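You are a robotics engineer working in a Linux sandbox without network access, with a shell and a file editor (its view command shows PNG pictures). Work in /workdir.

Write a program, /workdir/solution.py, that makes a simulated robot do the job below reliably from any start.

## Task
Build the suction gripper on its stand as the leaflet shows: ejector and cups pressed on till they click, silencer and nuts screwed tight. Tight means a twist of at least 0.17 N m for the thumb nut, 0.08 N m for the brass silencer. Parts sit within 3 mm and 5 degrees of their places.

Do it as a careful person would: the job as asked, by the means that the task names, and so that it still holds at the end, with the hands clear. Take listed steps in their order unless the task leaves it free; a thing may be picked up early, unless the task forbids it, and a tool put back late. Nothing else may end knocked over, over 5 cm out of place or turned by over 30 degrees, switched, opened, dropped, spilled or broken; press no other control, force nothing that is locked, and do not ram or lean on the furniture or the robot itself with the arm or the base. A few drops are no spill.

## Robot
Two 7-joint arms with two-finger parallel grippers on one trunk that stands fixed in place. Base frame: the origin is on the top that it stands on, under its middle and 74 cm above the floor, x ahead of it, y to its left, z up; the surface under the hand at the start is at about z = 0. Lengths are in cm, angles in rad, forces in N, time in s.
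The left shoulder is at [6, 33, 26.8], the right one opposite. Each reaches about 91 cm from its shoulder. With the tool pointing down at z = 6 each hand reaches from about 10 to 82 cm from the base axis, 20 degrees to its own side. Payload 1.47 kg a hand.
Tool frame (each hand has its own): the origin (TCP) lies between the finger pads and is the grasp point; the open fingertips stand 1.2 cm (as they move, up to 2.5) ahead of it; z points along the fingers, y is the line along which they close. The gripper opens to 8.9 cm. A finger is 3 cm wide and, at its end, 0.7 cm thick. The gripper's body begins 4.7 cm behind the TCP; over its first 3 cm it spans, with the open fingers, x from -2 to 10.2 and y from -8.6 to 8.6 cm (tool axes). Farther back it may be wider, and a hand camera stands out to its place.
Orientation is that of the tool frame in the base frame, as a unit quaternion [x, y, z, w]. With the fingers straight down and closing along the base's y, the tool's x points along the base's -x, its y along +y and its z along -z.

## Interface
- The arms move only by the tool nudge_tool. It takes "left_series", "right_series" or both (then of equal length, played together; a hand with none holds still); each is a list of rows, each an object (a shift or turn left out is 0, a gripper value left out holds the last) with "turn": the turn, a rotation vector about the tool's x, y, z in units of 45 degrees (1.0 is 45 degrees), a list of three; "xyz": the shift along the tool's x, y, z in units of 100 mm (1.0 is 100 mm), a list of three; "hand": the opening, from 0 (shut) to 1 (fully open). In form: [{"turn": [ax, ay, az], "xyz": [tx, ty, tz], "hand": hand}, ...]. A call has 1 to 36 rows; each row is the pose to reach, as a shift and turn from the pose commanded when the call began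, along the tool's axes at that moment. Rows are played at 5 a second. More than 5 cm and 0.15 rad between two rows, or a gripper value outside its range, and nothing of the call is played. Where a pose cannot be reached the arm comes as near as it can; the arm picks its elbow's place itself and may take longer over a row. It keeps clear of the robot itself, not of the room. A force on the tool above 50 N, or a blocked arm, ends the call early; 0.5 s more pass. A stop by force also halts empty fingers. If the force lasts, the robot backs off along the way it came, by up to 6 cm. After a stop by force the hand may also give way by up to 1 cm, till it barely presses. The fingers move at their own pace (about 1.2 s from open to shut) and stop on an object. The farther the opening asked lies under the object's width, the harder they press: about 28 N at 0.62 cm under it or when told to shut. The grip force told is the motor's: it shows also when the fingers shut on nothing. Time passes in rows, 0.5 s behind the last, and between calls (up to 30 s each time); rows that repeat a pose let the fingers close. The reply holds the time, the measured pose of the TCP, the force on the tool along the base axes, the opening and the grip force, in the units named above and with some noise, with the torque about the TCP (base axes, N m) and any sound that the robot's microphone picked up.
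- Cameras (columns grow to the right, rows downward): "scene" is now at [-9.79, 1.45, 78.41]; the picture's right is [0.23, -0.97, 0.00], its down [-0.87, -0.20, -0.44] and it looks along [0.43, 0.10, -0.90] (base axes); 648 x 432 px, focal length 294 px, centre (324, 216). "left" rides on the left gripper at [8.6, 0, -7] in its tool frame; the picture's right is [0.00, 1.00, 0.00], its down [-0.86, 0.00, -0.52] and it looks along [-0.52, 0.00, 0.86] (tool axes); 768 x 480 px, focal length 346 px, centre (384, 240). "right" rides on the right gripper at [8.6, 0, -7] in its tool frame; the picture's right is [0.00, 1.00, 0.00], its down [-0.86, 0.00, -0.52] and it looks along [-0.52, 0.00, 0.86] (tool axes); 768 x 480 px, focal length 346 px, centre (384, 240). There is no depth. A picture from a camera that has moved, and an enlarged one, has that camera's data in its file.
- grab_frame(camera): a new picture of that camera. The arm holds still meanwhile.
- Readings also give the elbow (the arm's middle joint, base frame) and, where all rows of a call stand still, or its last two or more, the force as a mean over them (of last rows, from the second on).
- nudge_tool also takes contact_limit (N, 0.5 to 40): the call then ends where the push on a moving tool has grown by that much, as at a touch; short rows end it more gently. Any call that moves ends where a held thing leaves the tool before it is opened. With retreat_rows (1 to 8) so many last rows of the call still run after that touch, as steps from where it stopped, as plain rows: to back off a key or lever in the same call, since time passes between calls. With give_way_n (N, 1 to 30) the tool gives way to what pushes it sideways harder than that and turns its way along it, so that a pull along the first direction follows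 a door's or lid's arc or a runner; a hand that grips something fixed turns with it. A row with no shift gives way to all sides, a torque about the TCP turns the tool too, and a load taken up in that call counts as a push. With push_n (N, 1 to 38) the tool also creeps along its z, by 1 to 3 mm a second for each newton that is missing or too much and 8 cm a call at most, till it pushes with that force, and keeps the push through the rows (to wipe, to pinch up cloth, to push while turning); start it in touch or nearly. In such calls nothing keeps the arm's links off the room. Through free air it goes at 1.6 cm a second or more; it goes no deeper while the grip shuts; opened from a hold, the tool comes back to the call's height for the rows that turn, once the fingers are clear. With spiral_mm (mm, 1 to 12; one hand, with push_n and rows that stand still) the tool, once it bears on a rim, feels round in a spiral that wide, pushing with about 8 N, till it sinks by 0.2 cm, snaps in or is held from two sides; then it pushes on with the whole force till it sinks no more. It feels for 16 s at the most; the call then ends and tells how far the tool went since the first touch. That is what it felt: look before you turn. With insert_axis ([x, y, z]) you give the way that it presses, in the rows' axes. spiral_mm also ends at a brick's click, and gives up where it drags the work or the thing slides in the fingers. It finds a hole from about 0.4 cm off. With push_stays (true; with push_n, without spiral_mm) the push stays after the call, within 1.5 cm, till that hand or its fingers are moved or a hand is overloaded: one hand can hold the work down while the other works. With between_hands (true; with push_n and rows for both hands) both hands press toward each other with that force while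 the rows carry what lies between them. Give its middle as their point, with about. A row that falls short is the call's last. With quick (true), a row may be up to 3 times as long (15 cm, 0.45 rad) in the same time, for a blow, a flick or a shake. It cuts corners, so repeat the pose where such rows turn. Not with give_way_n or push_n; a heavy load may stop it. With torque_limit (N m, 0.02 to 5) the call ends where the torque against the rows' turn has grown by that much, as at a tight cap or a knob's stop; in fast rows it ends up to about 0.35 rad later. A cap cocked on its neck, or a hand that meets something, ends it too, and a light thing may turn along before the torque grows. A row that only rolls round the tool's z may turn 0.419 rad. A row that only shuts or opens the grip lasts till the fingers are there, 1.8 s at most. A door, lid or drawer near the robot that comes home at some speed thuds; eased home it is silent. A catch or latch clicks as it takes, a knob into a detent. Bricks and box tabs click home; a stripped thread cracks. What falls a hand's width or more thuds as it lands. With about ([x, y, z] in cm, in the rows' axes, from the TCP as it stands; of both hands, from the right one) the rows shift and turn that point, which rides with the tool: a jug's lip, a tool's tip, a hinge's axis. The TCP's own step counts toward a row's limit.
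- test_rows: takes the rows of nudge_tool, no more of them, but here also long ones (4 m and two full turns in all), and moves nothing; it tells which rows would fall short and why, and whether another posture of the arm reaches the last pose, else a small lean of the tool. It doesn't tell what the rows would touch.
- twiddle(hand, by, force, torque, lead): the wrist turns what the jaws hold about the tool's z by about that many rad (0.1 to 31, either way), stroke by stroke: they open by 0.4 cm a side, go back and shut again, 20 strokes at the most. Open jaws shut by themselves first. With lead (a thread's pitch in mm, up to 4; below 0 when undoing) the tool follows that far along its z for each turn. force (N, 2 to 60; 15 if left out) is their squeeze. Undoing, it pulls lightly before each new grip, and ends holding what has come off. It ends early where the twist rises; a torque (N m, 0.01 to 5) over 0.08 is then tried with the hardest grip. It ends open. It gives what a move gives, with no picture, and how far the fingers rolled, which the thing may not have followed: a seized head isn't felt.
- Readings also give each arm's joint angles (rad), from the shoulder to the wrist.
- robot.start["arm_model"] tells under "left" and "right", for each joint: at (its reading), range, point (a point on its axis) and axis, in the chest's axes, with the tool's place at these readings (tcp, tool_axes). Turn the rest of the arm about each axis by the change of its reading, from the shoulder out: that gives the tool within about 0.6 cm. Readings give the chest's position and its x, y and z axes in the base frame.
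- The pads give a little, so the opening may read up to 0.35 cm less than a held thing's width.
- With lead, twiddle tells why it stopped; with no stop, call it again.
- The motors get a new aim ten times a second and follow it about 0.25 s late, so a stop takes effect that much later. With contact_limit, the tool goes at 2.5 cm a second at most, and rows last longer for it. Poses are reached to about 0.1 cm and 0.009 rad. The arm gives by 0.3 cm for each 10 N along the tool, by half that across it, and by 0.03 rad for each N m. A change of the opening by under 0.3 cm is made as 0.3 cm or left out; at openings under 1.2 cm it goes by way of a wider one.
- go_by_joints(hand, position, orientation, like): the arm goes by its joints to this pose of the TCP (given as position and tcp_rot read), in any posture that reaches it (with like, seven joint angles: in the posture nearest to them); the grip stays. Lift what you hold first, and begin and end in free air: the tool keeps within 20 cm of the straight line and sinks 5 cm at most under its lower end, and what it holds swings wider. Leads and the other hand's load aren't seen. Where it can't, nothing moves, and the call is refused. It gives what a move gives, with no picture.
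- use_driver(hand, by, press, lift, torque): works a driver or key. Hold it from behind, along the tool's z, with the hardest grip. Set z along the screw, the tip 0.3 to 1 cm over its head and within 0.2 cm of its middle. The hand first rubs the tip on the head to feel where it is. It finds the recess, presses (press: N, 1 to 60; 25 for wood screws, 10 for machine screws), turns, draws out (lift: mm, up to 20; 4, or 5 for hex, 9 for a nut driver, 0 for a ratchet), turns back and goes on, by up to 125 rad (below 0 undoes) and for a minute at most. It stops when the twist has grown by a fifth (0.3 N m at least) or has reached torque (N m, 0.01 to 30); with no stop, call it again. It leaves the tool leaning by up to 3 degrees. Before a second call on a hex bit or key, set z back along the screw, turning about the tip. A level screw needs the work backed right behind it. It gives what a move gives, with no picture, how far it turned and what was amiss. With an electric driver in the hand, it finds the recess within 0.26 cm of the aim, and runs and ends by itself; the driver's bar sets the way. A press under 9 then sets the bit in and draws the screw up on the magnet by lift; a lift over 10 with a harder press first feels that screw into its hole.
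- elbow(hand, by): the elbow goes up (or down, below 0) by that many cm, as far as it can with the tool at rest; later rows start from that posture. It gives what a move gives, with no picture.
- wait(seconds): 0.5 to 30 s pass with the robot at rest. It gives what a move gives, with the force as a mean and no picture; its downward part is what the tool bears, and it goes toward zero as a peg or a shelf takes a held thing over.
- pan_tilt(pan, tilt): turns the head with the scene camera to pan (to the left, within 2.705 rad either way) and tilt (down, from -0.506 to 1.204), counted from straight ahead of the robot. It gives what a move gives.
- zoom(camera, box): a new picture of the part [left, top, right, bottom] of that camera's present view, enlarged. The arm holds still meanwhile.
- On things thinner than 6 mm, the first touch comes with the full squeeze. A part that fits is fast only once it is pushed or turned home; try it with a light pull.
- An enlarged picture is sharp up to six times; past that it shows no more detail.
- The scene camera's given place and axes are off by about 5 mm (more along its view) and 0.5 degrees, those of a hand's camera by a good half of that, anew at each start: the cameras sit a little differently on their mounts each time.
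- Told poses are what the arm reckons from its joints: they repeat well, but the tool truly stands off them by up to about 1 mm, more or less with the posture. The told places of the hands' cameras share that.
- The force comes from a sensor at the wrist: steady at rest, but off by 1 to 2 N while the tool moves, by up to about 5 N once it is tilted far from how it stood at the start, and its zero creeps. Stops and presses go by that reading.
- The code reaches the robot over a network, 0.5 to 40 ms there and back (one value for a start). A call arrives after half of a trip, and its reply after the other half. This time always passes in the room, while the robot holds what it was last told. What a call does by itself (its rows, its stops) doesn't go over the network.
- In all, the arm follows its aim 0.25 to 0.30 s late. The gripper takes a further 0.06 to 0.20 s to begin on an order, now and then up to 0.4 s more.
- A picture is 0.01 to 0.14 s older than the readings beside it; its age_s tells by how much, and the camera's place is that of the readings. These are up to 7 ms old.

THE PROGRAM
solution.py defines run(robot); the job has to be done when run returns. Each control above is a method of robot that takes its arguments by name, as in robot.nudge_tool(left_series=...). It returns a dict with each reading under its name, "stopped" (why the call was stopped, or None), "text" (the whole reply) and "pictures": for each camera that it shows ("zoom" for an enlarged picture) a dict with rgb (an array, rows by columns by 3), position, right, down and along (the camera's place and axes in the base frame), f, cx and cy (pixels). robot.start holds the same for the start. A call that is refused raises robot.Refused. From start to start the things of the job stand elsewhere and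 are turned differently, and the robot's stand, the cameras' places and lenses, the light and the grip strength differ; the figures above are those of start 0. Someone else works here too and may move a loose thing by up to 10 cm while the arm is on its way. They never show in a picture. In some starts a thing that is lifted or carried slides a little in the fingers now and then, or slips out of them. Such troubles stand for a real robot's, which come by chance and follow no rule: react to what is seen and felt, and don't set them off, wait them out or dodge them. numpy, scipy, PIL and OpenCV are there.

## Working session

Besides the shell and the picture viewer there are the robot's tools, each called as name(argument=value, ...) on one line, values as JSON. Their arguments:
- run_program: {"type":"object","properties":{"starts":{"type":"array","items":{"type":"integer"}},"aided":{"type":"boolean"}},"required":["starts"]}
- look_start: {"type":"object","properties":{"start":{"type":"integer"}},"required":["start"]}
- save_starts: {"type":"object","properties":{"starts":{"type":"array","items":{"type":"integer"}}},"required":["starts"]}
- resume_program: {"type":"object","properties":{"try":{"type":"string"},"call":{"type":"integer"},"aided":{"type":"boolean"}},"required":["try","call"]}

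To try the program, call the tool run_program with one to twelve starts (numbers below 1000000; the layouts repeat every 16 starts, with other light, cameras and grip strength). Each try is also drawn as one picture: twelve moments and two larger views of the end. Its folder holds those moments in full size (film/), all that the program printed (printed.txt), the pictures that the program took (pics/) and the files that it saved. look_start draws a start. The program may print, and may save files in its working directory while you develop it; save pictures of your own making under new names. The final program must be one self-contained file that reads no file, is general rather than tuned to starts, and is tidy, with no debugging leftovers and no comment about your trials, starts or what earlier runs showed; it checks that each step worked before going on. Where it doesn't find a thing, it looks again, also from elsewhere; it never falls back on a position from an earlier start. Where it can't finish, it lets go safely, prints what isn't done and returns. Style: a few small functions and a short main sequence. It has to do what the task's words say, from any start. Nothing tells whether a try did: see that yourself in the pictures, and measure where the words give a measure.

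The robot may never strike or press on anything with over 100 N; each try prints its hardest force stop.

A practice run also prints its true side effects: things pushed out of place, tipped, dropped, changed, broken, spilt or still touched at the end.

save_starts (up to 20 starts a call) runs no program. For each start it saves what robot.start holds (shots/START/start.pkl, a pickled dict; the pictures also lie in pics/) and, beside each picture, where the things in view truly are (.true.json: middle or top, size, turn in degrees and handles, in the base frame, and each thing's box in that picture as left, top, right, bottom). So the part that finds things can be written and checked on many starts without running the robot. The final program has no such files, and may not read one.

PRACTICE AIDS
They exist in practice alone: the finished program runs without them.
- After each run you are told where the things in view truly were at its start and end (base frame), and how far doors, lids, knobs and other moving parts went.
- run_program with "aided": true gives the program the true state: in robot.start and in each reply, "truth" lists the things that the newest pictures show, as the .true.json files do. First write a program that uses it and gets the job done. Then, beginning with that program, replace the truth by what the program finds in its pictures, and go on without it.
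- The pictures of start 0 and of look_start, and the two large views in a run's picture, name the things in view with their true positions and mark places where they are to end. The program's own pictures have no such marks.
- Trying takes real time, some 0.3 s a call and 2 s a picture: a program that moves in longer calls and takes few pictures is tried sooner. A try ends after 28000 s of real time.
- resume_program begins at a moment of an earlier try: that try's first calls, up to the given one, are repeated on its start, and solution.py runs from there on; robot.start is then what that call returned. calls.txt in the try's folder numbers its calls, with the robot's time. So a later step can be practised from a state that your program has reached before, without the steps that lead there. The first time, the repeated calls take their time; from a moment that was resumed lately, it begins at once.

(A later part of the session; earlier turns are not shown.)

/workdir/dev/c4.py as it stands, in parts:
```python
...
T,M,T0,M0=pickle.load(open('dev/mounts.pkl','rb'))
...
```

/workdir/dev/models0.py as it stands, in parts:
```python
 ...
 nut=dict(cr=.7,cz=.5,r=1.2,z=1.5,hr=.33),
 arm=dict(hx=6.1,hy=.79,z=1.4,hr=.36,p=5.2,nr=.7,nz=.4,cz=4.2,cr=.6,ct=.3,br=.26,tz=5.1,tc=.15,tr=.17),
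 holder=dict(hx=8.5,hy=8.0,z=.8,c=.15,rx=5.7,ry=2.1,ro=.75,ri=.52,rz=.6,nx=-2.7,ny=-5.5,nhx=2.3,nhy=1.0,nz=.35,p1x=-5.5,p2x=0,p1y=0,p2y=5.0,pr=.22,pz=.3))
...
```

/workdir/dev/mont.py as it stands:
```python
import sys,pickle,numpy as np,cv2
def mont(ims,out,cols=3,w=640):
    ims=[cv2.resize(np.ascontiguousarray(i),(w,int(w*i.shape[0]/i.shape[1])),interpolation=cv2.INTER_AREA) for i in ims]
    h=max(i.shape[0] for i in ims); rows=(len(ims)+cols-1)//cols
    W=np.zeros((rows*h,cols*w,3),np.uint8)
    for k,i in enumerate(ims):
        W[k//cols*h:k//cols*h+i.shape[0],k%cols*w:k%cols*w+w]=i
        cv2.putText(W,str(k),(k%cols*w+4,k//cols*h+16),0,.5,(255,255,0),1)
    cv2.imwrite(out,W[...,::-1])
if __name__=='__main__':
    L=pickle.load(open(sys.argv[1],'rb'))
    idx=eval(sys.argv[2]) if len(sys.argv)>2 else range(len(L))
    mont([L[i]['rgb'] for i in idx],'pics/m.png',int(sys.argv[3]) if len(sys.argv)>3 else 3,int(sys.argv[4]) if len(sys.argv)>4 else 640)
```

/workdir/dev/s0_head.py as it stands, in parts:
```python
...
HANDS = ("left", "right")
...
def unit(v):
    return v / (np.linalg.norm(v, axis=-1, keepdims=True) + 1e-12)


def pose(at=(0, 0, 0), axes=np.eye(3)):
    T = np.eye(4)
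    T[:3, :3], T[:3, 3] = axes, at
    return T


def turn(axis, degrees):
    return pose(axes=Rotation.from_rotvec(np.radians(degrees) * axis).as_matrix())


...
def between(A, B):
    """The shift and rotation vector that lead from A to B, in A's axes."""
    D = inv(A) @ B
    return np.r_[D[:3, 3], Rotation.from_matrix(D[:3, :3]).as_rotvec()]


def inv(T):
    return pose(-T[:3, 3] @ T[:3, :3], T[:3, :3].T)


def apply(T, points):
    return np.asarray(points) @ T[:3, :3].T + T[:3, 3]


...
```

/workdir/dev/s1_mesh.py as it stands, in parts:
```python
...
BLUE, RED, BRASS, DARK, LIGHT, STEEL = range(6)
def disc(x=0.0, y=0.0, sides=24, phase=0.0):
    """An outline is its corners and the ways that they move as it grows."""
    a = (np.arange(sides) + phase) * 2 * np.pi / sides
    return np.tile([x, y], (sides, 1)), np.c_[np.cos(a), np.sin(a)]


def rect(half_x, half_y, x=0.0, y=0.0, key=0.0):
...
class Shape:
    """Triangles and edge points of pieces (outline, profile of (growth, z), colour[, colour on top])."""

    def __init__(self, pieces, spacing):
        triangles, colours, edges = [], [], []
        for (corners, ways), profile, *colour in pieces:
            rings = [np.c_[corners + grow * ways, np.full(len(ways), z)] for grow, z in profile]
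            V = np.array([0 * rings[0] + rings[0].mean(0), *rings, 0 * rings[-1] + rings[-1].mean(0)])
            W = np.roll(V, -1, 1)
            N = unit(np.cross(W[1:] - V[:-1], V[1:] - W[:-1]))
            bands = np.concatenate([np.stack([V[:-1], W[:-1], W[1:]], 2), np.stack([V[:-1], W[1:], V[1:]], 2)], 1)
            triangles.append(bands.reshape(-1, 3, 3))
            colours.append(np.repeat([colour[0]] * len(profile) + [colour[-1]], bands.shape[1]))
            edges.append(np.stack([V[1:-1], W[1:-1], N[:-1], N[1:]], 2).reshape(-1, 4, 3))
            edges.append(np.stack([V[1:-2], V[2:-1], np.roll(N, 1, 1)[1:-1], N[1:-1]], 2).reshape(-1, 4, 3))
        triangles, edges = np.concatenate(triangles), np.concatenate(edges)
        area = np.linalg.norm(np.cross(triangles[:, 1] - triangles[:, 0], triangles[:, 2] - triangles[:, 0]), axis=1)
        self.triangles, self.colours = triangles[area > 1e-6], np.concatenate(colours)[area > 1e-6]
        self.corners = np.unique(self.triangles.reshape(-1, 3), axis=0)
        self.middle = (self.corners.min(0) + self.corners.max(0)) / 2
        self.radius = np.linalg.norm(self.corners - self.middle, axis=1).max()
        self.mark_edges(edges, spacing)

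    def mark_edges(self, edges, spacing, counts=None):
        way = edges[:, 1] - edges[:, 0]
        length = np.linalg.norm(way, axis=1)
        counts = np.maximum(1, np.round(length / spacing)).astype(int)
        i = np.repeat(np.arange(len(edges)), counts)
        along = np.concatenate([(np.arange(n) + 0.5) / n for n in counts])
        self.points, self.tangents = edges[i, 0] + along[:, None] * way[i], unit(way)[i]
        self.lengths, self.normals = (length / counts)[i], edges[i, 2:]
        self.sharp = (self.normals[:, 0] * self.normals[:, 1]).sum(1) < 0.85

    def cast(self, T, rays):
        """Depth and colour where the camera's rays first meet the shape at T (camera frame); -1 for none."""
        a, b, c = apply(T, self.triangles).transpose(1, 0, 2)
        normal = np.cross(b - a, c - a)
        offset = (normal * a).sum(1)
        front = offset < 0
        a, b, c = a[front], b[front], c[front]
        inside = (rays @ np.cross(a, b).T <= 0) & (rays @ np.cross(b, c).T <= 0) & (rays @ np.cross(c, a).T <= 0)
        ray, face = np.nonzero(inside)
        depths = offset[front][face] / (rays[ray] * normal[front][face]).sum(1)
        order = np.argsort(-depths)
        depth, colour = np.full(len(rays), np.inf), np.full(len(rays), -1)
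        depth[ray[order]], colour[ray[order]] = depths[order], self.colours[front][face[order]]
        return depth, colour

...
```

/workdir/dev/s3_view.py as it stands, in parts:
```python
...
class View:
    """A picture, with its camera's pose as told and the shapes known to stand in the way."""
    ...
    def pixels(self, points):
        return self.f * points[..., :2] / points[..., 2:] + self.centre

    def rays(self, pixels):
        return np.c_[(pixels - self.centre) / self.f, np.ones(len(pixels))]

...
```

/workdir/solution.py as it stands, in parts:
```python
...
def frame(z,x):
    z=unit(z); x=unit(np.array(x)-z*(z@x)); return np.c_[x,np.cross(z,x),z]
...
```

View /workdir/pics/m.png

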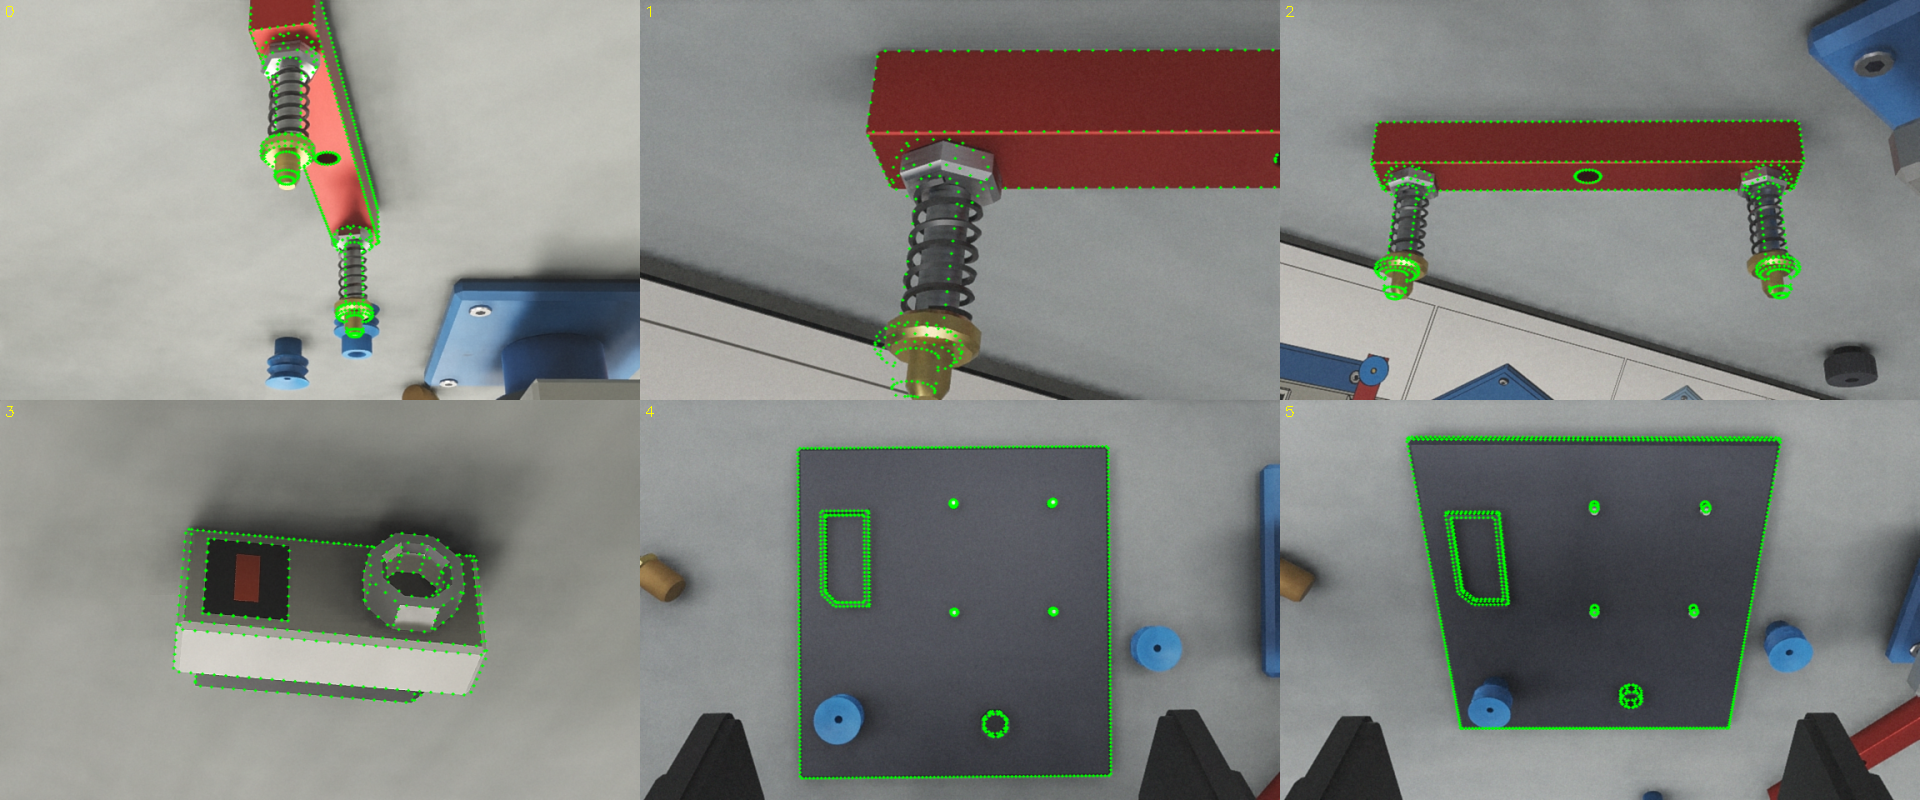

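```bash
cd /workdir; sed -i 's/p=5.2,nr/p=5.0,nr/' dev/models0.py; python3 dev/c4.py | sed -n '7,12p'
python3 - <<'E'
import sys; sys.path.insert(0,'dev')
from calib import *
# leaflet corners and room from the scene picture + hand pictures of start 0
d=pickle.load(open('shots/0/start.pkl','rb'))['pictures']
def ray(c,u,v):
    V=View(d[c],130); r=V.rays(np.array([[u,v]],float))[0]@V.camera[:3,:3].T; return V.camera[:3,3],r
def onz(c,u,v,z):
    o,r=ray(c,u,v); return o+r*(z-o[2])/r[2]
print('leaf bottom',onz('left',402,201,0),onz('left',70,240,0),onz('right',356,233,0),onz('right',722,189,0))
print('leaf top',onz('scene',231,49,26.5),onz('scene',376,56,26.5))
print('wall foot',onz('left',600,345,0),onz('right',100,345,0), 'table left edge',onz('left',720,240,0), 'right edge',onz('scene',555,180,0),onz('scene',570,380,0))
L=pickle.load(open('runs/006_start0/log.pkl','rb')); d['a']=L[7]
def tri(*rs):
    A=np.zeros((3,3));b=np.zeros(3)
    for o,r in rs: r=unit(r); M=np.eye(3)-np.outer(r,r);A+=M;b+=M@o
    return np.linalg.solve(A,b)
print('CAPS label',tri(ray('scene',510,98),ray('a',176*1.2,90*1.2)))
E
```

```text
arm share 0.48 med 0.0126 T [24.108 13.249  0.009  0.002  0.    -1.39 ] k1 0.0
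arm share 0.4 med 0.0062 T [24.113 13.25   0.015  0.006 -0.003 -1.39 ] k1 0.0
{'hx': 6.106, 'hy': 0.784, 'z': 1.377, 'hr': 0.368, 'p': 5.023, 'nr': 0.676, 'nz': 0.374, 'cz': 4.219, 'cr': 0.637, 'ct': 0.184, 'br': 0.288, 'tz': 5.108, 'tc': 0.175, 'tr': 0.182}
arm share 0.48 med 0.0171 T [37.799  8.736 -0.066  0.011 -0.006 -0.734] k1 0.0
arm share 0.37 med 0.0075 T [37.8    8.742 -0.076  0.007 -0.003 -0.733] k1 -0.0
{'hx': 6.106, 'hy': 0.798, 'z': 1.376, 'hr': 0.369, 'p': 5.02, 'nr': 0.639, 'nz': 0.367, 'cz': 4.235, 'cr': 0.639, 'ct': 0.166, 'br': 0.289, 'tz': 5.119, 'tc': 0.199, 'tr': 0.18}
leaf bottom [45.469 42.983  0.   ] [50.949  0.815  0.   ] [51.505  1.44   0.   ] [45.752 43.168  0.   ]
leaf top [58.727 43.217 26.5  ] [64.772  4.275 26.5  ]
wall foot [70.102 74.654  0.   ] [ 71.046 -38.022   0.   ] table left edge [50.887 83.738  0.   ] right edge [ 56.522 -58.219   0.   ] [ -0.798 -55.39    0.   ]
CAPS label [ 62.104 -32.531  22.537]
```

```bash
cd /workdir; cat > dev/s2_parts.py <<'E'

# ---------------------------------------------------------------- the kit (z up as built, z = 0 at the foot)

@dataclass(eq=False)
class Kind:
    name: str
    shape: Shape
    cue: int                # the colour by which it is first noticed
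    rests: list             # the ways it can lie: (turn, the turn about z after which it looks the same)
    count: int = 1
    turns: tuple = (0,)     # the turns about its own z that leave it the same
    top_grips: tuple = ()   # grips from above: (point between the pads, closing axes, width)
    low_grips: tuple = ()   # grips that leave room for a grip from above


@dataclass(eq=False)
class Thing:
    kind: Kind
    T: np.ndarray
    loose: bool = True

    @property
    def middle(self):
        return apply(self.T, self.kind.shape.middle)

    @property
    def cloud(self):
        return apply(self.T, self.kind.shape.cloud)


PLATE_Z, STUD_Y, BAR_Z, BARB_X, COLLAR_Z, PORT_X, PORT_Z = 6.2, 6.4, 1.39, 5.0, 4.4, 1.3, 2.7
FLAT, ANY_TURN = np.eye(4), tuple(range(0, 360, 15))
ACROSS = [turn(Z, a)[:3, 1] for a in range(0, 180, 15)]

STAND = Kind("stand", Shape([
    (rect(5.5, 6.5), [(-0.3, 0), (0, 0.3), (0, 0.7), (-0.3, 1)], BLUE),
    (disc(), [(2.3, 1), (2.3, 4.2)], BLUE),
    (disc(), [(3.15, 4.2), (3.15, 5)], STEEL),
    (rect(3.2, 8.5), [(-0.2, 5), (0, 5.2), (0, 6), (-0.2, PLATE_Z)], STEEL),
    (rect(2.235, 0.935, key=0.52), [(0.24, PLATE_Z), (0.24, 6.8), (0, 6.8), (0, 6.201)], DARK, STEEL),
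    *[(disc(s * 1.1), [(0.28, 6.202), (0.28, 6.204)], DARK) for s in (1, -1)],
    *[(disc(0, s * STUD_Y), [(0.3, PLATE_Z), (0.3, 8.6), (0.2, 8.7)], STEEL) for s in (1, -1)],
    *[(disc(s * 4.3, t * 5.3, 12), [(0.48, 1), (0.45, 1.15)], STEEL) for s, t in product((1, -1), repeat=2)],
], 0.3), BLUE, [(FLAT, 360)])

HOLDER = Kind("holder", Shape([
    (rect(8.5, 8), [(0, 0), (0, 0.65), (-0.15, 0.8)], DARK),
    (disc(5.7, 2, 8, 0.5), [(0.78, 0.8), (0.78, 1.4), (0.55, 1.4), (0.55, 0.81)], DARK),
    (rect(2.28, 1, -2.75, -5.5, 0.55), [(0.2, 0.8), (0.2, 1.15), (0, 1.15), (0, 0.81)], DARK),
    *[(disc(x, y, 8), [(0.22, 0.8), (0.22, 1.25)], LIGHT) for x, y in product((-5.5, 0), (0, 5))],
], 0.4), DARK, [(FLAT, 360)])

LEAFLET = Kind("leaflet", Shape([(rect(0.05, 21), [(0, 0), (0, 29.7)], LIGHT)], 0.8), LIGHT, [(turn(Y, 27), 360)])

EJECTOR = Kind("ejector", Shape([
    (rect(2.2, 0.9, key=0.5), [(-0.08, 0), (0, 0.08), (0, 0.65)], DARK),
    (rect(2.6, 1.1), [(-0.1, 0.65), (0, 0.75), (0, 1.95), (-0.1, 2.05)], LIGHT),
    (disc(PORT_X, 0, 8, 0.5), [(0.86, 2.05), (0.86, PORT_Z), (0.64, PORT_Z), (0.52, 2.56), (0.52, 2.06)], STEEL, DARK),
    (rect(0.7, 0.82, -1.5), [(0, 2.05), (0, 2.07)], DARK),
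], 0.12), LIGHT, [(turn(axis, a), 360) for axis, a in ((X, 90), (X, -90), (X, 0), (Y, 90), (Y, -90), (Y, -168))],
    top_grips=[((x, 0, 1.55), [Y], 2.2) for x in (0, 0.9, -0.9)],
    low_grips=[((0, 0, 1.35), [X], 5.2), *[((x, 0, 1.35), [Y], 2.2) for x in (2, -2)]])

SILENCER = Kind("silencer", Shape([
    (disc(), [(0.34, 0), (0.44, 0.1), (0.44, 0.6)], BRASS),
    (disc(sides=6), [(0.825, 0.6), (0.925, 0.7), (0.925, 1), (0.825, 1.1)], BRASS),
    (disc(), [(0.8, 1.1), (0.8, 2.6), (0.68, 2.8)], BRASS),
], 0.1), BRASS, [(turn(X, 90), 360), (turn(X, 180), 60), (FLAT, 60)], turns=ANY_TURN,
    top_grips=[((0, 0, 2.3), ACROSS, 1.6)],
    low_grips=[((0, 0, 0.95), ACROSS, 1.85)])

ARM = Kind("cup arm", Shape([
    (rect(6.1, 0.79), [(0, 0), (0, BAR_Z)], RED),
    (disc(), [(0.365, BAR_Z), (0.365, BAR_Z + 0.002)], DARK),
    *[piece for s in (1, -1) for piece in (
        (disc(s * BARB_X, sides=6), [(0.67, BAR_Z), (0.67, 1.77)], STEEL),
        (disc(s * BARB_X, sides=12), [(0.3, 1.77), (0.3, 4.15)], STEEL),
        (disc(s * BARB_X, sides=16), [(0.55, 4.15), (0.64, 4.23), (0.64, 4.32), (0.55, COLLAR_Z), (0.29, COLLAR_Z),
                                      (0.29, 4.92), (0.18, 5.1)], BRASS))],
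], 0.2), RED, [(FLAT, 180), (turn(X, 92), 360)], count=2, turns=(0, 180),
    top_grips=[((x, 0, 1), [Y], 1.6) for x in (0, 1.5, -1.5)],
    low_grips=[((x, 0, 0.7), [Z], 1.4) for x in (2.6, -2.6)])

NUT = Kind("thumb nut", Shape([
    (disc(), [(0.33, 0.4), (0.33, 0), (0.69, 0), (0.69, 0.5), (1.205, 0.5), (1.205, 1.5), (0.33, 1.5), (0.33, 1)], DARK),
], 0.1), DARK, [(FLAT, 1), (turn(X, 180), 1), (turn(X, 90), 360)], count=2, turns=ANY_TURN,
    top_grips=[((0, 0, 1.15), ACROSS, 2.4)],
    low_grips=[((0, 0, 0.15), ACROSS, 1.4)])

CUP = Kind("suction cup", Shape([
    (disc(), [(0.3, 0.33), (0.43, 0), (0.69, 0), (0.69, 0.88), (1.055, 1.05), (0.78, 1.33), (1.055, 1.55), (0.78, 1.8),
              (1.11, 2.2), (0.19, 1.95), (0.19, 1.6)], BLUE, DARK),
], 0.1), BLUE, [(FLAT, 1), (turn(X, 180), 1), (turn(X, 88), 360), (turn(X, 70), 360)], count=4, turns=ANY_TURN,
    top_grips=[((0, 0, 1.7), ACROSS, 2.2)],
    low_grips=[((0, 0, 0.4), ACROSS, 1.4)])

PARTS = (EJECTOR, SILENCER, ARM, NUT, CUP)

E
python3 - <<'E'
s=open('/workdir/dev/s1_mesh.py').read()
s=s.replace("        self.mark_edges(edges, spacing)\n","        self.mark_edges(edges, spacing)\n        self.cloud = self.cover(max(0.3, 1.5 * spacing))\n")
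s=s.replace("spacing, counts=None):","spacing):")
s=s.replace("    def cast(self",'''    def cover(self, spacing):
        """Points all over the surface, about that far apart."""
        points = [self.corners, self.points]
        for a, b, c in self.triangles:
            n = int(max(np.linalg.norm(b - a), np.linalg.norm(c - a)) / spacing * 1.5) + 2
            u, v = np.mgrid[:n, :n].reshape(2, -1, 1) / (n - 1)
            points.append((a + u * (b - a) + v * (c - a))[(u + v)[:, 0] <= 1])
        points = np.concatenate(points)
        return points[np.unique(np.floor(points / spacing), axis=0, return_index=True)[1]]

    def cast(self''')
open('/workdir/dev/s1_mesh.py','w').write(s)
E
cat > dev/s5_arm.py <<'E'

# ---------------------------------------------------------------- the gripper and the arm as geometry

OPEN, PAD = 8.9, 1.6
DOWN = turn(Y, 180)
LENS_AXIS = np.array([-0.518, 0, 0.8555])


def fingertip(gap):
    """How far the fingertips stand ahead of the TCP; they swing on 5.5 cm links."""
    return np.sqrt(5.5 ** 2 - (gap / 2 - 0.9) ** 2) - 3.0


def gripper_boxes(gap):
    """Boxes (low corner, high corner) round the gripper, in the tool's frame."""
    g, tip = gap / 2, fingertip(gap)
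    finger = [((-PAD, g, tip - 4.2), (PAD, g + 0.7, tip)),
              ((-0.95, g, tip - 4.2), (0.95, g + 1.35, tip - 0.85)),
              ((-1.5, min(g, 1.2), -5), (1.5, g + 2.3, tip - 3.95)),
              ((-0.9, g, -5), (0.9, g + 3.4, tip - 5)),
              ((-0.9, 3, -9), (0.9, g + 5.2 - 0.1 * gap, tip - 5.9))]
    mirrored = [((a[0], -b[1], a[2]), (b[0], -a[1], b[2])) for a, b in finger]
    body = [((-2.5, -5.2, -8), (2.5, 5.2, -4.6)), ((-3.8, -5.2, -18), (3.8, 5.2, -8)),
            ((-5.6, -1.7, -12.5), (0, 1.7, -7.9)), ((0, -1.4, -13), (10.6, 1.4, -8)), ((6.8, -1.4, -10), (10.6, 1.4, -6.2))]
    return np.array(finger + mirrored + body)


def box_distance(boxes, points):
    """The least distance of the points from the boxes; below 0 inside."""
    out = np.abs(points[:, None] - boxes.mean(1)) - (boxes[:, 1] - boxes[:, 0]) / 2
    return (np.linalg.norm(np.maximum(out, 0), axis=2) + np.minimum(out.max(2), 0)).min(initial=np.inf)


def box_points(boxes, n=2):
    shares = np.array(list(product(np.linspace(0, 1, n), repeat=3)))
    return (boxes[:, :1] + shares * (boxes[:, 1:] - boxes[:, :1])).reshape(-1, 3)


def finger_shape(gap, margin=0.12):
    """The fingers as a camera sees them, a little enlarged."""
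    return Shape([(rect(*(b - a)[:2] / 2, *(a + b)[:2] / 2), [(margin, a[2]), (margin, b[2] + margin)], DARK)
                  for a, b in gripper_boxes(gap)[[0, 1, 2, 5, 6, 7]]], 5)


class Linkage:
    """Joint angles to tool pose and back, for one arm."""

    def __init__(self, start, name):
        model, chest = start["arm_model"][name], np.array(start["chest position"])
        self.at, self.limits = np.array(model["at"]), np.array(model["range"])
        self.points, self.axes = np.array(model["point"]) + chest, unit(np.array(model["axis"]))
        self.tool = pose(model["tcp"] + chest, Rotation.from_quat(start[name + "_tcp_rot"]).as_matrix())

    def forward(self, q):
        """The tool's pose, and a point and the direction of each joint's axis."""
        T, points, axes = np.eye(4), [], []
        for point, axis, R in zip(self.points, self.axes, Rotation.from_rotvec(self.axes * (q - self.at)[:, None]).as_matrix()):
            points.append(apply(T, point))
            axes.append(T[:3, :3] @ axis)
            T = T @ pose(point - R @ point, R)
        return T @ self.tool, np.array(points), np.array(axes)

    def solve(self, goal, q):
        """Joint angles near q that reach the goal well inside their limits, or None."""
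        ease = np.array([1, 1, 0.25, 1, 1, 1, 1])
        for _ in range(40):
            T, points, axes = self.forward(q)
            miss = np.r_[(goal - T)[:3, 3] / 30, cv2.Rodrigues(goal[:3, :3] @ T[:3, :3].T)[0][:, 0]]
            if np.abs(miss).max() < 2e-3:
                return q if q[3] > 0.65 else None
            J = np.r_[np.cross(axes, T[:3, 3] - points).T / 30, axes.T]
            change = ease * (J.T @ np.linalg.solve(J * ease @ J.T + 1e-3 * np.eye(6), miss))
            q = np.clip(q + change / max(1, np.abs(change).max() / 0.5), self.limits[:, 0] + 0.15, self.limits[:, 1] - 0.15)
        return None

    def postures(self, goal):
        """Postures that reach the goal, the easiest first."""
        way = goal[:3, 3] - 22 * goal[:3, 2] - self.points[0]
        swing = np.arctan2(way[1], way[0]) * self.axes[0, 2]
        seeds = [np.array([swing, -0.2, 0, 2.0, roll, 1.3, spin]) for roll, spin in product((0, 1.2, -1.2), (0, 2.2, -2.2))]
        found = [q for q in (self.solve(goal, seed) for seed in seeds) if q is not None]
        return sorted(found, key=self.strain)

    def strain(self, q):
        room = np.minimum(q - self.limits[:, 0], self.limits[:, 1] - q)
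        return 4 * np.maximum(0.55 - room, 0).sum() + abs(q[2]) + 0.3 * abs(q[4]) + 3 * max(0, 0.35 - abs(q[5]))

    def balls(self, q):
        """The tool's pose, and the middles of balls of 6.5 cm radius that cover the arm from shoulder to flange."""
        T, p, axes = self.forward(q)
        bend = p[4] + axes[4] * ((p[3] - p[4]) @ axes[4])
        chain = [p[1], p[2], p[3], (3 * bend + p[4]) / 4, p[4], apply(T, -25 * Z), apply(T, -16 * Z)]
        return T, np.concatenate([np.linspace(a, b, 4)[1:] for a, b in zip(chain, chain[1:])])

E
cat > dev/s6_hand.py <<'E'

# ---------------------------------------------------------------- the robot

def table_white(picture):
    """The colour of the grey table in a camera's first picture."""
    rgb = picture["rgb"].astype(float)
    rows, columns = rgb.shape[:2]
    rgb = (rgb[:rows // 3] if picture["position"][0] > 0 else rgb[rows // 3:2 * rows // 3, columns // 4:-columns // 4]).reshape(-1, 3)
    level = rgb.mean(1)
    return np.median(rgb[(np.ptp(rgb, axis=1) < 0.15 * level) & (level > 0.7 * np.percentile(level, 70))], axis=0)


class Camera:
    def __init__(self, robot, name):
        first = robot.start["pictures"][name]
        self.robot, self.name, self.white = robot, name, table_white(first)
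        self.first, self.size = View(first, self.white), np.array(first["rgb"].shape[1::-1])
        self.mount = np.eye(4)      # the true camera in the frame of the told one

    def shoot(self, told, points):
        """An enlarged picture that holds the points (base frame), from the camera now told to be at that pose."""
        points = apply(inv(told @ self.mount), points)
        uv = np.clip(self.first.pixels(points[points[:, 2] > 1]), 0, self.size)
        half = self.size / 2 * np.clip((np.ptp(uv, axis=0) / self.size).max(), 1 / 6, 0.98)
        middle = np.clip((uv.min(0) + uv.max(0)) / 2, half, self.size - half)
        box = [int(v) for v in (*(middle - half), *(middle + half))]
        return View(self.robot.zoom(camera=self.name, box=box)["pictures"]["zoom"], self.white, self.mount)


class Hand:
    """One arm with its gripper and camera."""

    def __init__(self, robot, name):
        self.robot, self.name, self.reading = robot, name, robot.start
        self.side = 1 if name == "left" else -1
        self.linkage, self.camera = Linkage(robot.start, name), Camera(robot, name)
        self.lens = inv(self.T) @ self.camera.first.told
        self.part = self.hold = None        # the thing held and its pose in the tool's frame

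    def read(self, what):
        return np.array(self.reading[f"{self.name}_{what}"])

    @property
    def T(self):
        return pose(self.read("position"), Rotation.from_quat(self.read("tcp_rot")).as_matrix())

    @property
    def q(self):
        return self.read("joint angles")

    @property
    def gap(self):
        return float(self.read("finger_gap"))

    def call(self, control, **arguments):
        self.reading = getattr(self.robot, control)(**arguments)
        if self.part:
            self.part.T = self.T @ self.hold
        return self.reading

    def play(self, steps, gap=None, **options):
        grip = {} if gap is None else {"hand": float(np.clip(gap / OPEN, 0, 1))}
        rows = [{"xyz": list(s[:3] / 10), "turn": list(s[3:] / (np.pi / 4)), **grip} for s in steps]
        return self.call("nudge_tool", **{self.name + "_series": rows}, **options)

    def move(self, goal, pace=2.5, gap=None, **options):
        """A straight move, pace cm a row; tells why it was stopped, if it was."""
        way = between(self.T, goal)
        rows = int(min(33, max(np.linalg.norm(way[:3]) / pace, np.linalg.norm(way[3:]) / 0.1))) + 1
        shares = [*np.linspace(0, 1, rows + 1)[1:], 1, 1]
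        return self.play([way * share for share in shares], gap, **options)["stopped"]

    def grip(self, gap):
        self.play(np.zeros((3, 6)), gap)

    def look(self, points):
        view = self.camera.shoot(self.T @ self.lens, points)
        view.tool = view.told @ inv(self.lens)
        view.screens.append((finger_shape(self.gap), view.tool))
        return view

E
cat > dev/e5.py <<'E'
import pickle,time
def run(robot):
    log=[]
    z=robot.zoom
    class R:
        def __getattr__(s,k): return getattr(robot,k)
        def zoom(s,**k):
            r=robot.zoom(**k); log.append(dict(r['pictures']['zoom'],hand=k['camera'])); return r
    rb=R()
    H=[Hand(rb,n) for n in HANDS]
    for h in sorted(H,key=lambda h:-h.side*h.T[1,3]):
        h.call('wait',seconds=.5)
        G=pose((30,h.side*44,32))@turn(Z,-h.side*90)@DOWN
        t=time.time(); Q=h.linkage.postures(G); 
        h.call('go_by_joints',hand=h.name,position=list(G[:3,3]),orientation=list(Rotation.from_matrix(G[:3,:3]).as_quat()),like=list(Q[0]))
        print(h.name,len(Q),Q[0].round(2),h.q,h.reading['time_s'],round(time.time()-t,2),h.camera.white)
    c=Camera(rb,'scene'); print(c.white)
    r=robot.pan_tilt(pan=0,tilt=1.1); print(r['pictures'].keys())
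    p=robot.grab_frame(camera='scene')['pictures']['scene']; log.append(dict(p,hand='scene'))
    told=View(p,c.white).told
    for y in (-26,0,26):
        c.shoot(told,np.array([(x,y+dy,0) for x in (4,57) for dy in (-22,22)]))
    pickle.dump(log,open('log.pkl','wb'))
E
cat dev/s0_head.py dev/s1_mesh.py dev/s2_parts.py dev/s3_view.py dev/s5_arm.py dev/s6_hand.py dev/e5.py > solution.py; time python3 -c "exec(open('solution.py').read()); print([(k.name,len(k.shape.triangles),len(k.shape.points),len(k.shape.cloud)) for k in (STAND,HOLDER,LEAFLET)+PARTS])"
```

```text
[('stand', 968, 2917, 3590), ('holder', 256, 803, 1702), ('leaflet', 16, 360, 1800), ('ejector', 158, 1230, 679), ('silencer', 336, 1002, 232), ('cup arm', 704, 1288, 1014), ('thumb nut', 384, 1344, 282), ('suction cup', 528, 1704, 298)]
real	0m0.566s
user	0m0.658s
sys	0m0.051s
```

run_program(starts=[0,4])

```text
start 0: the program ran to its end; ended at 11 s after 9 calls; force stops 0; side effects: none; picture: runs/008_start0/film.png
truly, at the start (base frame, cm): cup arm middle [37.7, 8.7, 2.6], turned -132.0 degrees; cup arm middle [24.1, 31.0, 2.6], turned -68.0 degrees; thumb nut middle [33.5, 27.9, 0.8], turned -10.0 degrees; suction cup middle [32.0, -13.0, 1.9], turned -66.0 degrees; suction cup middle [10.5, 15.3, 1.1], turned 26.0 degrees; thumb nut middle [41.3, 31.3, 0.8], turned -90.0 degrees; suction cup middle [28.8, 2.4, 1.1], turned 91.0 degrees; suction cup middle [42.5, -3.6, 1.1], turned -107.0 degrees; vacuum ejector middle [13.1, 5.8, 1.1], turned -116.0 degrees; brass silencer middle [25.0, -22.9, 0.8], turned 144.0 degrees; leaflet middle [57.2, 23.6, 13.3], turned -82.0 degrees; cup holder middle [27.0, -7.5, 0.7], turned -90.0 degrees
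truly, at the end (base frame, cm): cup arm middle [37.7, 8.7, 2.6], turned -132.0 degrees; cup arm middle [24.1, 31.0, 2.6], turned -68.0 degrees; thumb nut middle [33.5, 27.9, 0.8], turned -10.0 degrees; suction cup middle [32.0, -13.0, 1.9], turned -66.0 degrees; suction cup middle [10.5, 15.3, 1.1], turned 26.0 degrees; thumb nut middle [41.3, 31.3, 0.8], turned -90.0 degrees; suction cup middle [28.8, 2.4, 1.1], turned 91.0 degrees; suction cup middle [42.5, -3.6, 1.1], turned -107.0 degrees; vacuum ejector middle [13.1, 5.8, 1.1], turned -116.0 degrees; brass silencer middle [25.0, -22.9, 0.8], turned 144.0 degrees; leaflet middle [57.2, 23.6, 13.3], turned -82.0 degrees
left 7 [-0.43 -0.74  0.    2.4   0.    1.48  1.14] [-4.310e-01 -7.490e-01  0.000e+00  2.403e+00  2.000e-03  1.482e+00
  1.134e+00] 3.6 3.56 [140. 144. 147.]
right 7 [-0.43 -0.74  0.    2.4   0.    1.48  1.14] [-0.443 -0.745  0.009  2.403  0.005  1.482  1.136] 9.3 8.86 [154. 157. 156.]
[163. 165. 166.]
dict_keys([])

start 4: the program ran to its end; ended at 13 s after 9 calls; force stops 0; side effects: none; picture: runs/008_start4/film.png
truly, at the start (base frame, cm): cup arm middle [47.5, 13.7, 2.6], turned -111.0 degrees; cup arm middle [37.2, 43.1, 2.6], turned 87.0 degrees; thumb nut middle [51.4, 25.2, 0.8], turned 67.0 degrees; suction cup middle [51.1, 5.1, 1.1], turned -162.0 degrees; suction cup middle [44.3, 3.6, 1.1], turned 7.0 degrees; thumb nut middle [34.5, 26.3, 0.8], turned 20.0 degrees; suction cup middle [20.8, 16.1, 1.1], turned -21.0 degrees; suction cup middle [20.2, 4.0, 1.1], turned -35.0 degrees; vacuum ejector middle [29.1, -19.3, 1.6], turned -166.0 degrees; brass silencer middle [41.1, -2.9, 1.6], turned 113.0 degrees; cup holder middle [36.9, -10.1, 0.7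], turned -76.0 degrees; leaflet middle [66.0, 6.5, 13.3], turned -93.0 degrees
truly, at the end (base frame, cm): cup arm middle [47.5, 13.7, 2.6], turned -111.0 degrees; cup arm middle [37.2, 43.1, 2.6], turned 87.0 degrees; thumb nut middle [51.4, 25.2, 0.8], turned 67.0 degrees; suction cup middle [51.1, 5.1, 1.1], turned -162.0 degrees; suction cup middle [44.3, 3.6, 1.1], turned 7.0 degrees; thumb nut middle [34.5, 26.3, 0.8], turned 20.0 degrees; suction cup middle [20.8, 16.1, 1.1], turned -21.0 degrees; suction cup middle [20.2, 4.0, 1.1], turned -35.0 degrees; vacuum ejector middle [29.1, -19.3, 1.6], turned -166.0 degrees; brass silencer middle [41.1, -2.9, 1.6], turned 113.0 degrees
left 7 [-0.43 -0.74  0.    2.4   0.    1.48  1.14] [-0.442 -0.744  0.007  2.402  0.007  1.485  1.138] 6.2 5.77 [185. 184. 171.]
right 7 [-0.43 -0.74  0.    2.4   0.    1.48  1.14] [-0.442 -0.745  0.007  2.403  0.007  1.484  1.133] 12.0 5.69 [169. 162. 152.]
[144. 145. 137.]
dict_keys([])
```

```bash
cd /workdir; ls; ls dev runs; wc -l dev/*.py; cat dev/s0_head.py dev/s1_mesh.py
```

```text
dev
pics
runs
shots
solution.py
start0
dev:
base.py
c0.py
c1.py
c2.py
c3.py
c4.py
calib.py
e1.py
e2.py
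e3.py
e4.py
e5.py
models0.py
mont.py
mounts.pkl
ortho.py
s0_head.py
s1_mesh.py
s2_parts.py
s3_view.py
s5_arm.py
s6_hand.py
stand.pkl
stand1.pkl

runs:
002_start1
003_start0
004_start0
005_start0
006_start0
007_start1
008_start0
008_start4
   74 dev/base.py
   15 dev/c0.py
    9 dev/c1.py
   13 dev/c2.py
   23 dev/c3.py
   18 dev/c4.py
   79 dev/calib.py
   19 dev/e1.py
   29 dev/e2.py
   25 dev/e3.py
   30 dev/e4.py
   23 dev/e5.py
   42 dev/models0.py
   13 dev/mont.py
   18 dev/ortho.py
   58 dev/s0_head.py
   87 dev/s1_mesh.py
   98 dev/s2_parts.py
   95 dev/s3_view.py
   94 dev/s5_arm.py
   81 dev/s6_hand.py
  943 total
"""Builds the suction gripper on its stand, in the leaflet's order.

Every part is found by fitting a model of its shape to the pictures. A part that does not stand
upright is passed from one hand to the other to turn it. Lengths are in cm; poses are 4 x 4 matrices.
"""
from dataclasses import dataclass
from itertools import product

import cv2
import numpy as np
from scipy.spatial.transform import Rotation

X, Y, Z = np.eye(3)
HANDS = ("left", "right")


class Trouble(Exception):
    """A step did not work."""


# ---------------------------------------------------------------- poses

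def unit(v):
    return v / (np.linalg.norm(v, axis=-1, keepdims=True) + 1e-12)


def pose(at=(0, 0, 0), axes=np.eye(3)):
    T = np.eye(4)
    T[:3, :3], T[:3, 3] = axes, at
    return T


def turn(axis, degrees):
    return pose(axes=Rotation.from_rotvec(np.radians(degrees) * axis).as_matrix())


def step(v):
    """The pose of a shift v[:3] and a rotation vector v[3:]."""
    return pose(v[:3], cv2.Rodrigues(np.array(v[3:6], float))[0])


def between(A, B):
    """The shift and rotation vector that lead from A to B, in A's axes."""
    D = inv(A) @ B
    return np.r_[D[:3, 3], Rotation.from_matrix(D[:3, :3]).as_rotvec()]


def inv(T):
    return pose(-T[:3, 3] @ T[:3, :3], T[:3, :3].T)


def apply(T, points):
    return np.asarray(points) @ T[:3, :3].T + T[:3, 3]


def degrees_between(a, b):
    return np.degrees(np.arccos(np.clip(unit(a) @ unit(b), -1, 1)))


# ---------------------------------------------------------------- shapes

BLUE, RED, BRASS, DARK, LIGHT, STEEL = range(6)


def disc(x=0.0, y=0.0, sides=24, phase=0.0):
    """An outline is its corners and the ways that they move as it grows."""
    a = (np.arange(sides) + phase) * 2 * np.pi / sides
    return np.tile([x, y], (sides, 1)), np.c_[np.cos(a), np.sin(a)]


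def rect(half_x, half_y, x=0.0, y=0.0, key=0.0):
    corners = [(half_x, half_y), (-half_x, half_y), (-half_x, -half_y)]
    corners += [(half_x - key, -half_y), (half_x, key - half_y)] if key else [(half_x, -half_y)]
    corners = np.array(corners) + (x, y)
    after = unit(np.roll(corners, -1, 0) - corners) @ [[0, -1], [1, 0]]
    before = np.roll(after, 1, 0)
    return corners, (after + before) / (1 + (after * before).sum(1, keepdims=True))


class Shape:
    """Triangles and edge points of pieces (outline, profile of (growth, z), colour[, colour on top])."""

    def __init__(self, pieces, spacing):
        triangles, colours, edges = [], [], []
        for (corners, ways), profile, *colour in pieces:
            rings = [np.c_[corners + grow * ways, np.full(len(ways), z)] for grow, z in profile]
            V = np.array([0 * rings[0] + rings[0].mean(0), *rings, 0 * rings[-1] + rings[-1].mean(0)])
            W = np.roll(V, -1, 1)
            N = unit(np.cross(W[1:] - V[:-1], V[1:] - W[:-1]))
            bands = np.concatenate([np.stack([V[:-1], W[:-1], W[1:]], 2), np.stack([V[:-1], W[1:], V[1:]], 2)], 1)
            triangles.append(bands.reshape(-1, 3, 3))
            colours.append(np.repeat([colour[0]] * len(profile) + [colour[-1]], bands.shape[1]))
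            edges.append(np.stack([V[1:-1], W[1:-1], N[:-1], N[1:]], 2).reshape(-1, 4, 3))
            edges.append(np.stack([V[1:-2], V[2:-1], np.roll(N, 1, 1)[1:-1], N[1:-1]], 2).reshape(-1, 4, 3))
        triangles, edges = np.concatenate(triangles), np.concatenate(edges)
        area = np.linalg.norm(np.cross(triangles[:, 1] - triangles[:, 0], triangles[:, 2] - triangles[:, 0]), axis=1)
        self.triangles, self.colours = triangles[area > 1e-6], np.concatenate(colours)[area > 1e-6]
        self.corners = np.unique(self.triangles.reshape(-1, 3), axis=0)
        self.middle = (self.corners.min(0) + self.corners.max(0)) / 2
        self.radius = np.linalg.norm(self.corners - self.middle, axis=1).max()
        self.mark_edges(edges, spacing)
        self.cloud = self.cover(max(0.3, 1.5 * spacing))

    def mark_edges(self, edges, spacing):
        way = edges[:, 1] - edges[:, 0]
        length = np.linalg.norm(way, axis=1)
        counts = np.maximum(1, np.round(length / spacing)).astype(int)
        i = np.repeat(np.arange(len(edges)), counts)
        along = np.concatenate([(np.arange(n) + 0.5) / n for n in counts])
        self.points, self.tangents = edges[i, 0] + along[:, None] * way[i], unit(way)[i]
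        self.lengths, self.normals = (length / counts)[i], edges[i, 2:]
        self.sharp = (self.normals[:, 0] * self.normals[:, 1]).sum(1) < 0.85

    def cover(self, spacing):
        """Points all over the surface, about that far apart."""
        points = [self.corners, self.points]
        for a, b, c in self.triangles:
            n = int(max(np.linalg.norm(b - a), np.linalg.norm(c - a)) / spacing * 1.5) + 2
            u, v = np.mgrid[:n, :n].reshape(2, -1, 1) / (n - 1)
            points.append((a + u * (b - a) + v * (c - a))[(u + v)[:, 0] <= 1])
        points = np.concatenate(points)
        return points[np.unique(np.floor(points / spacing), axis=0, return_index=True)[1]]

    def cast(self, T, rays):
        """Depth and colour where the camera's rays first meet the shape at T (camera frame); -1 for none."""
        a, b, c = apply(T, self.triangles).transpose(1, 0, 2)
        normal = np.cross(b - a, c - a)
        offset = (normal * a).sum(1)
        front = offset < 0
        a, b, c = a[front], b[front], c[front]
        inside = (rays @ np.cross(a, b).T <= 0) & (rays @ np.cross(b, c).T <= 0) & (rays @ np.cross(c, a).T <= 0)
        ray, face = np.nonzero(inside)
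        depths = offset[front][face] / (rays[ray] * normal[front][face]).sum(1)
        order = np.argsort(-depths)
        depth, colour = np.full(len(rays), np.inf), np.full(len(rays), -1)
        depth[ray[order]], colour[ray[order]] = depths[order], self.colours[front][face[order]]
        return depth, colour

    def edges_seen(self, T):
        """Indices of the outline and crease points that the camera sees."""
        facing = ((self.points - inv(T)[:3, 3])[:, None] * self.normals).sum(2) < 0
        i = np.nonzero(np.where(self.sharp, facing.any(1), facing[:, 0] != facing[:, 1]))[0]
        p = apply(T, self.points[i])
        return i[self.cast(T, p / p[:, 2:])[0] > p[:, 2] - 0.04]
```

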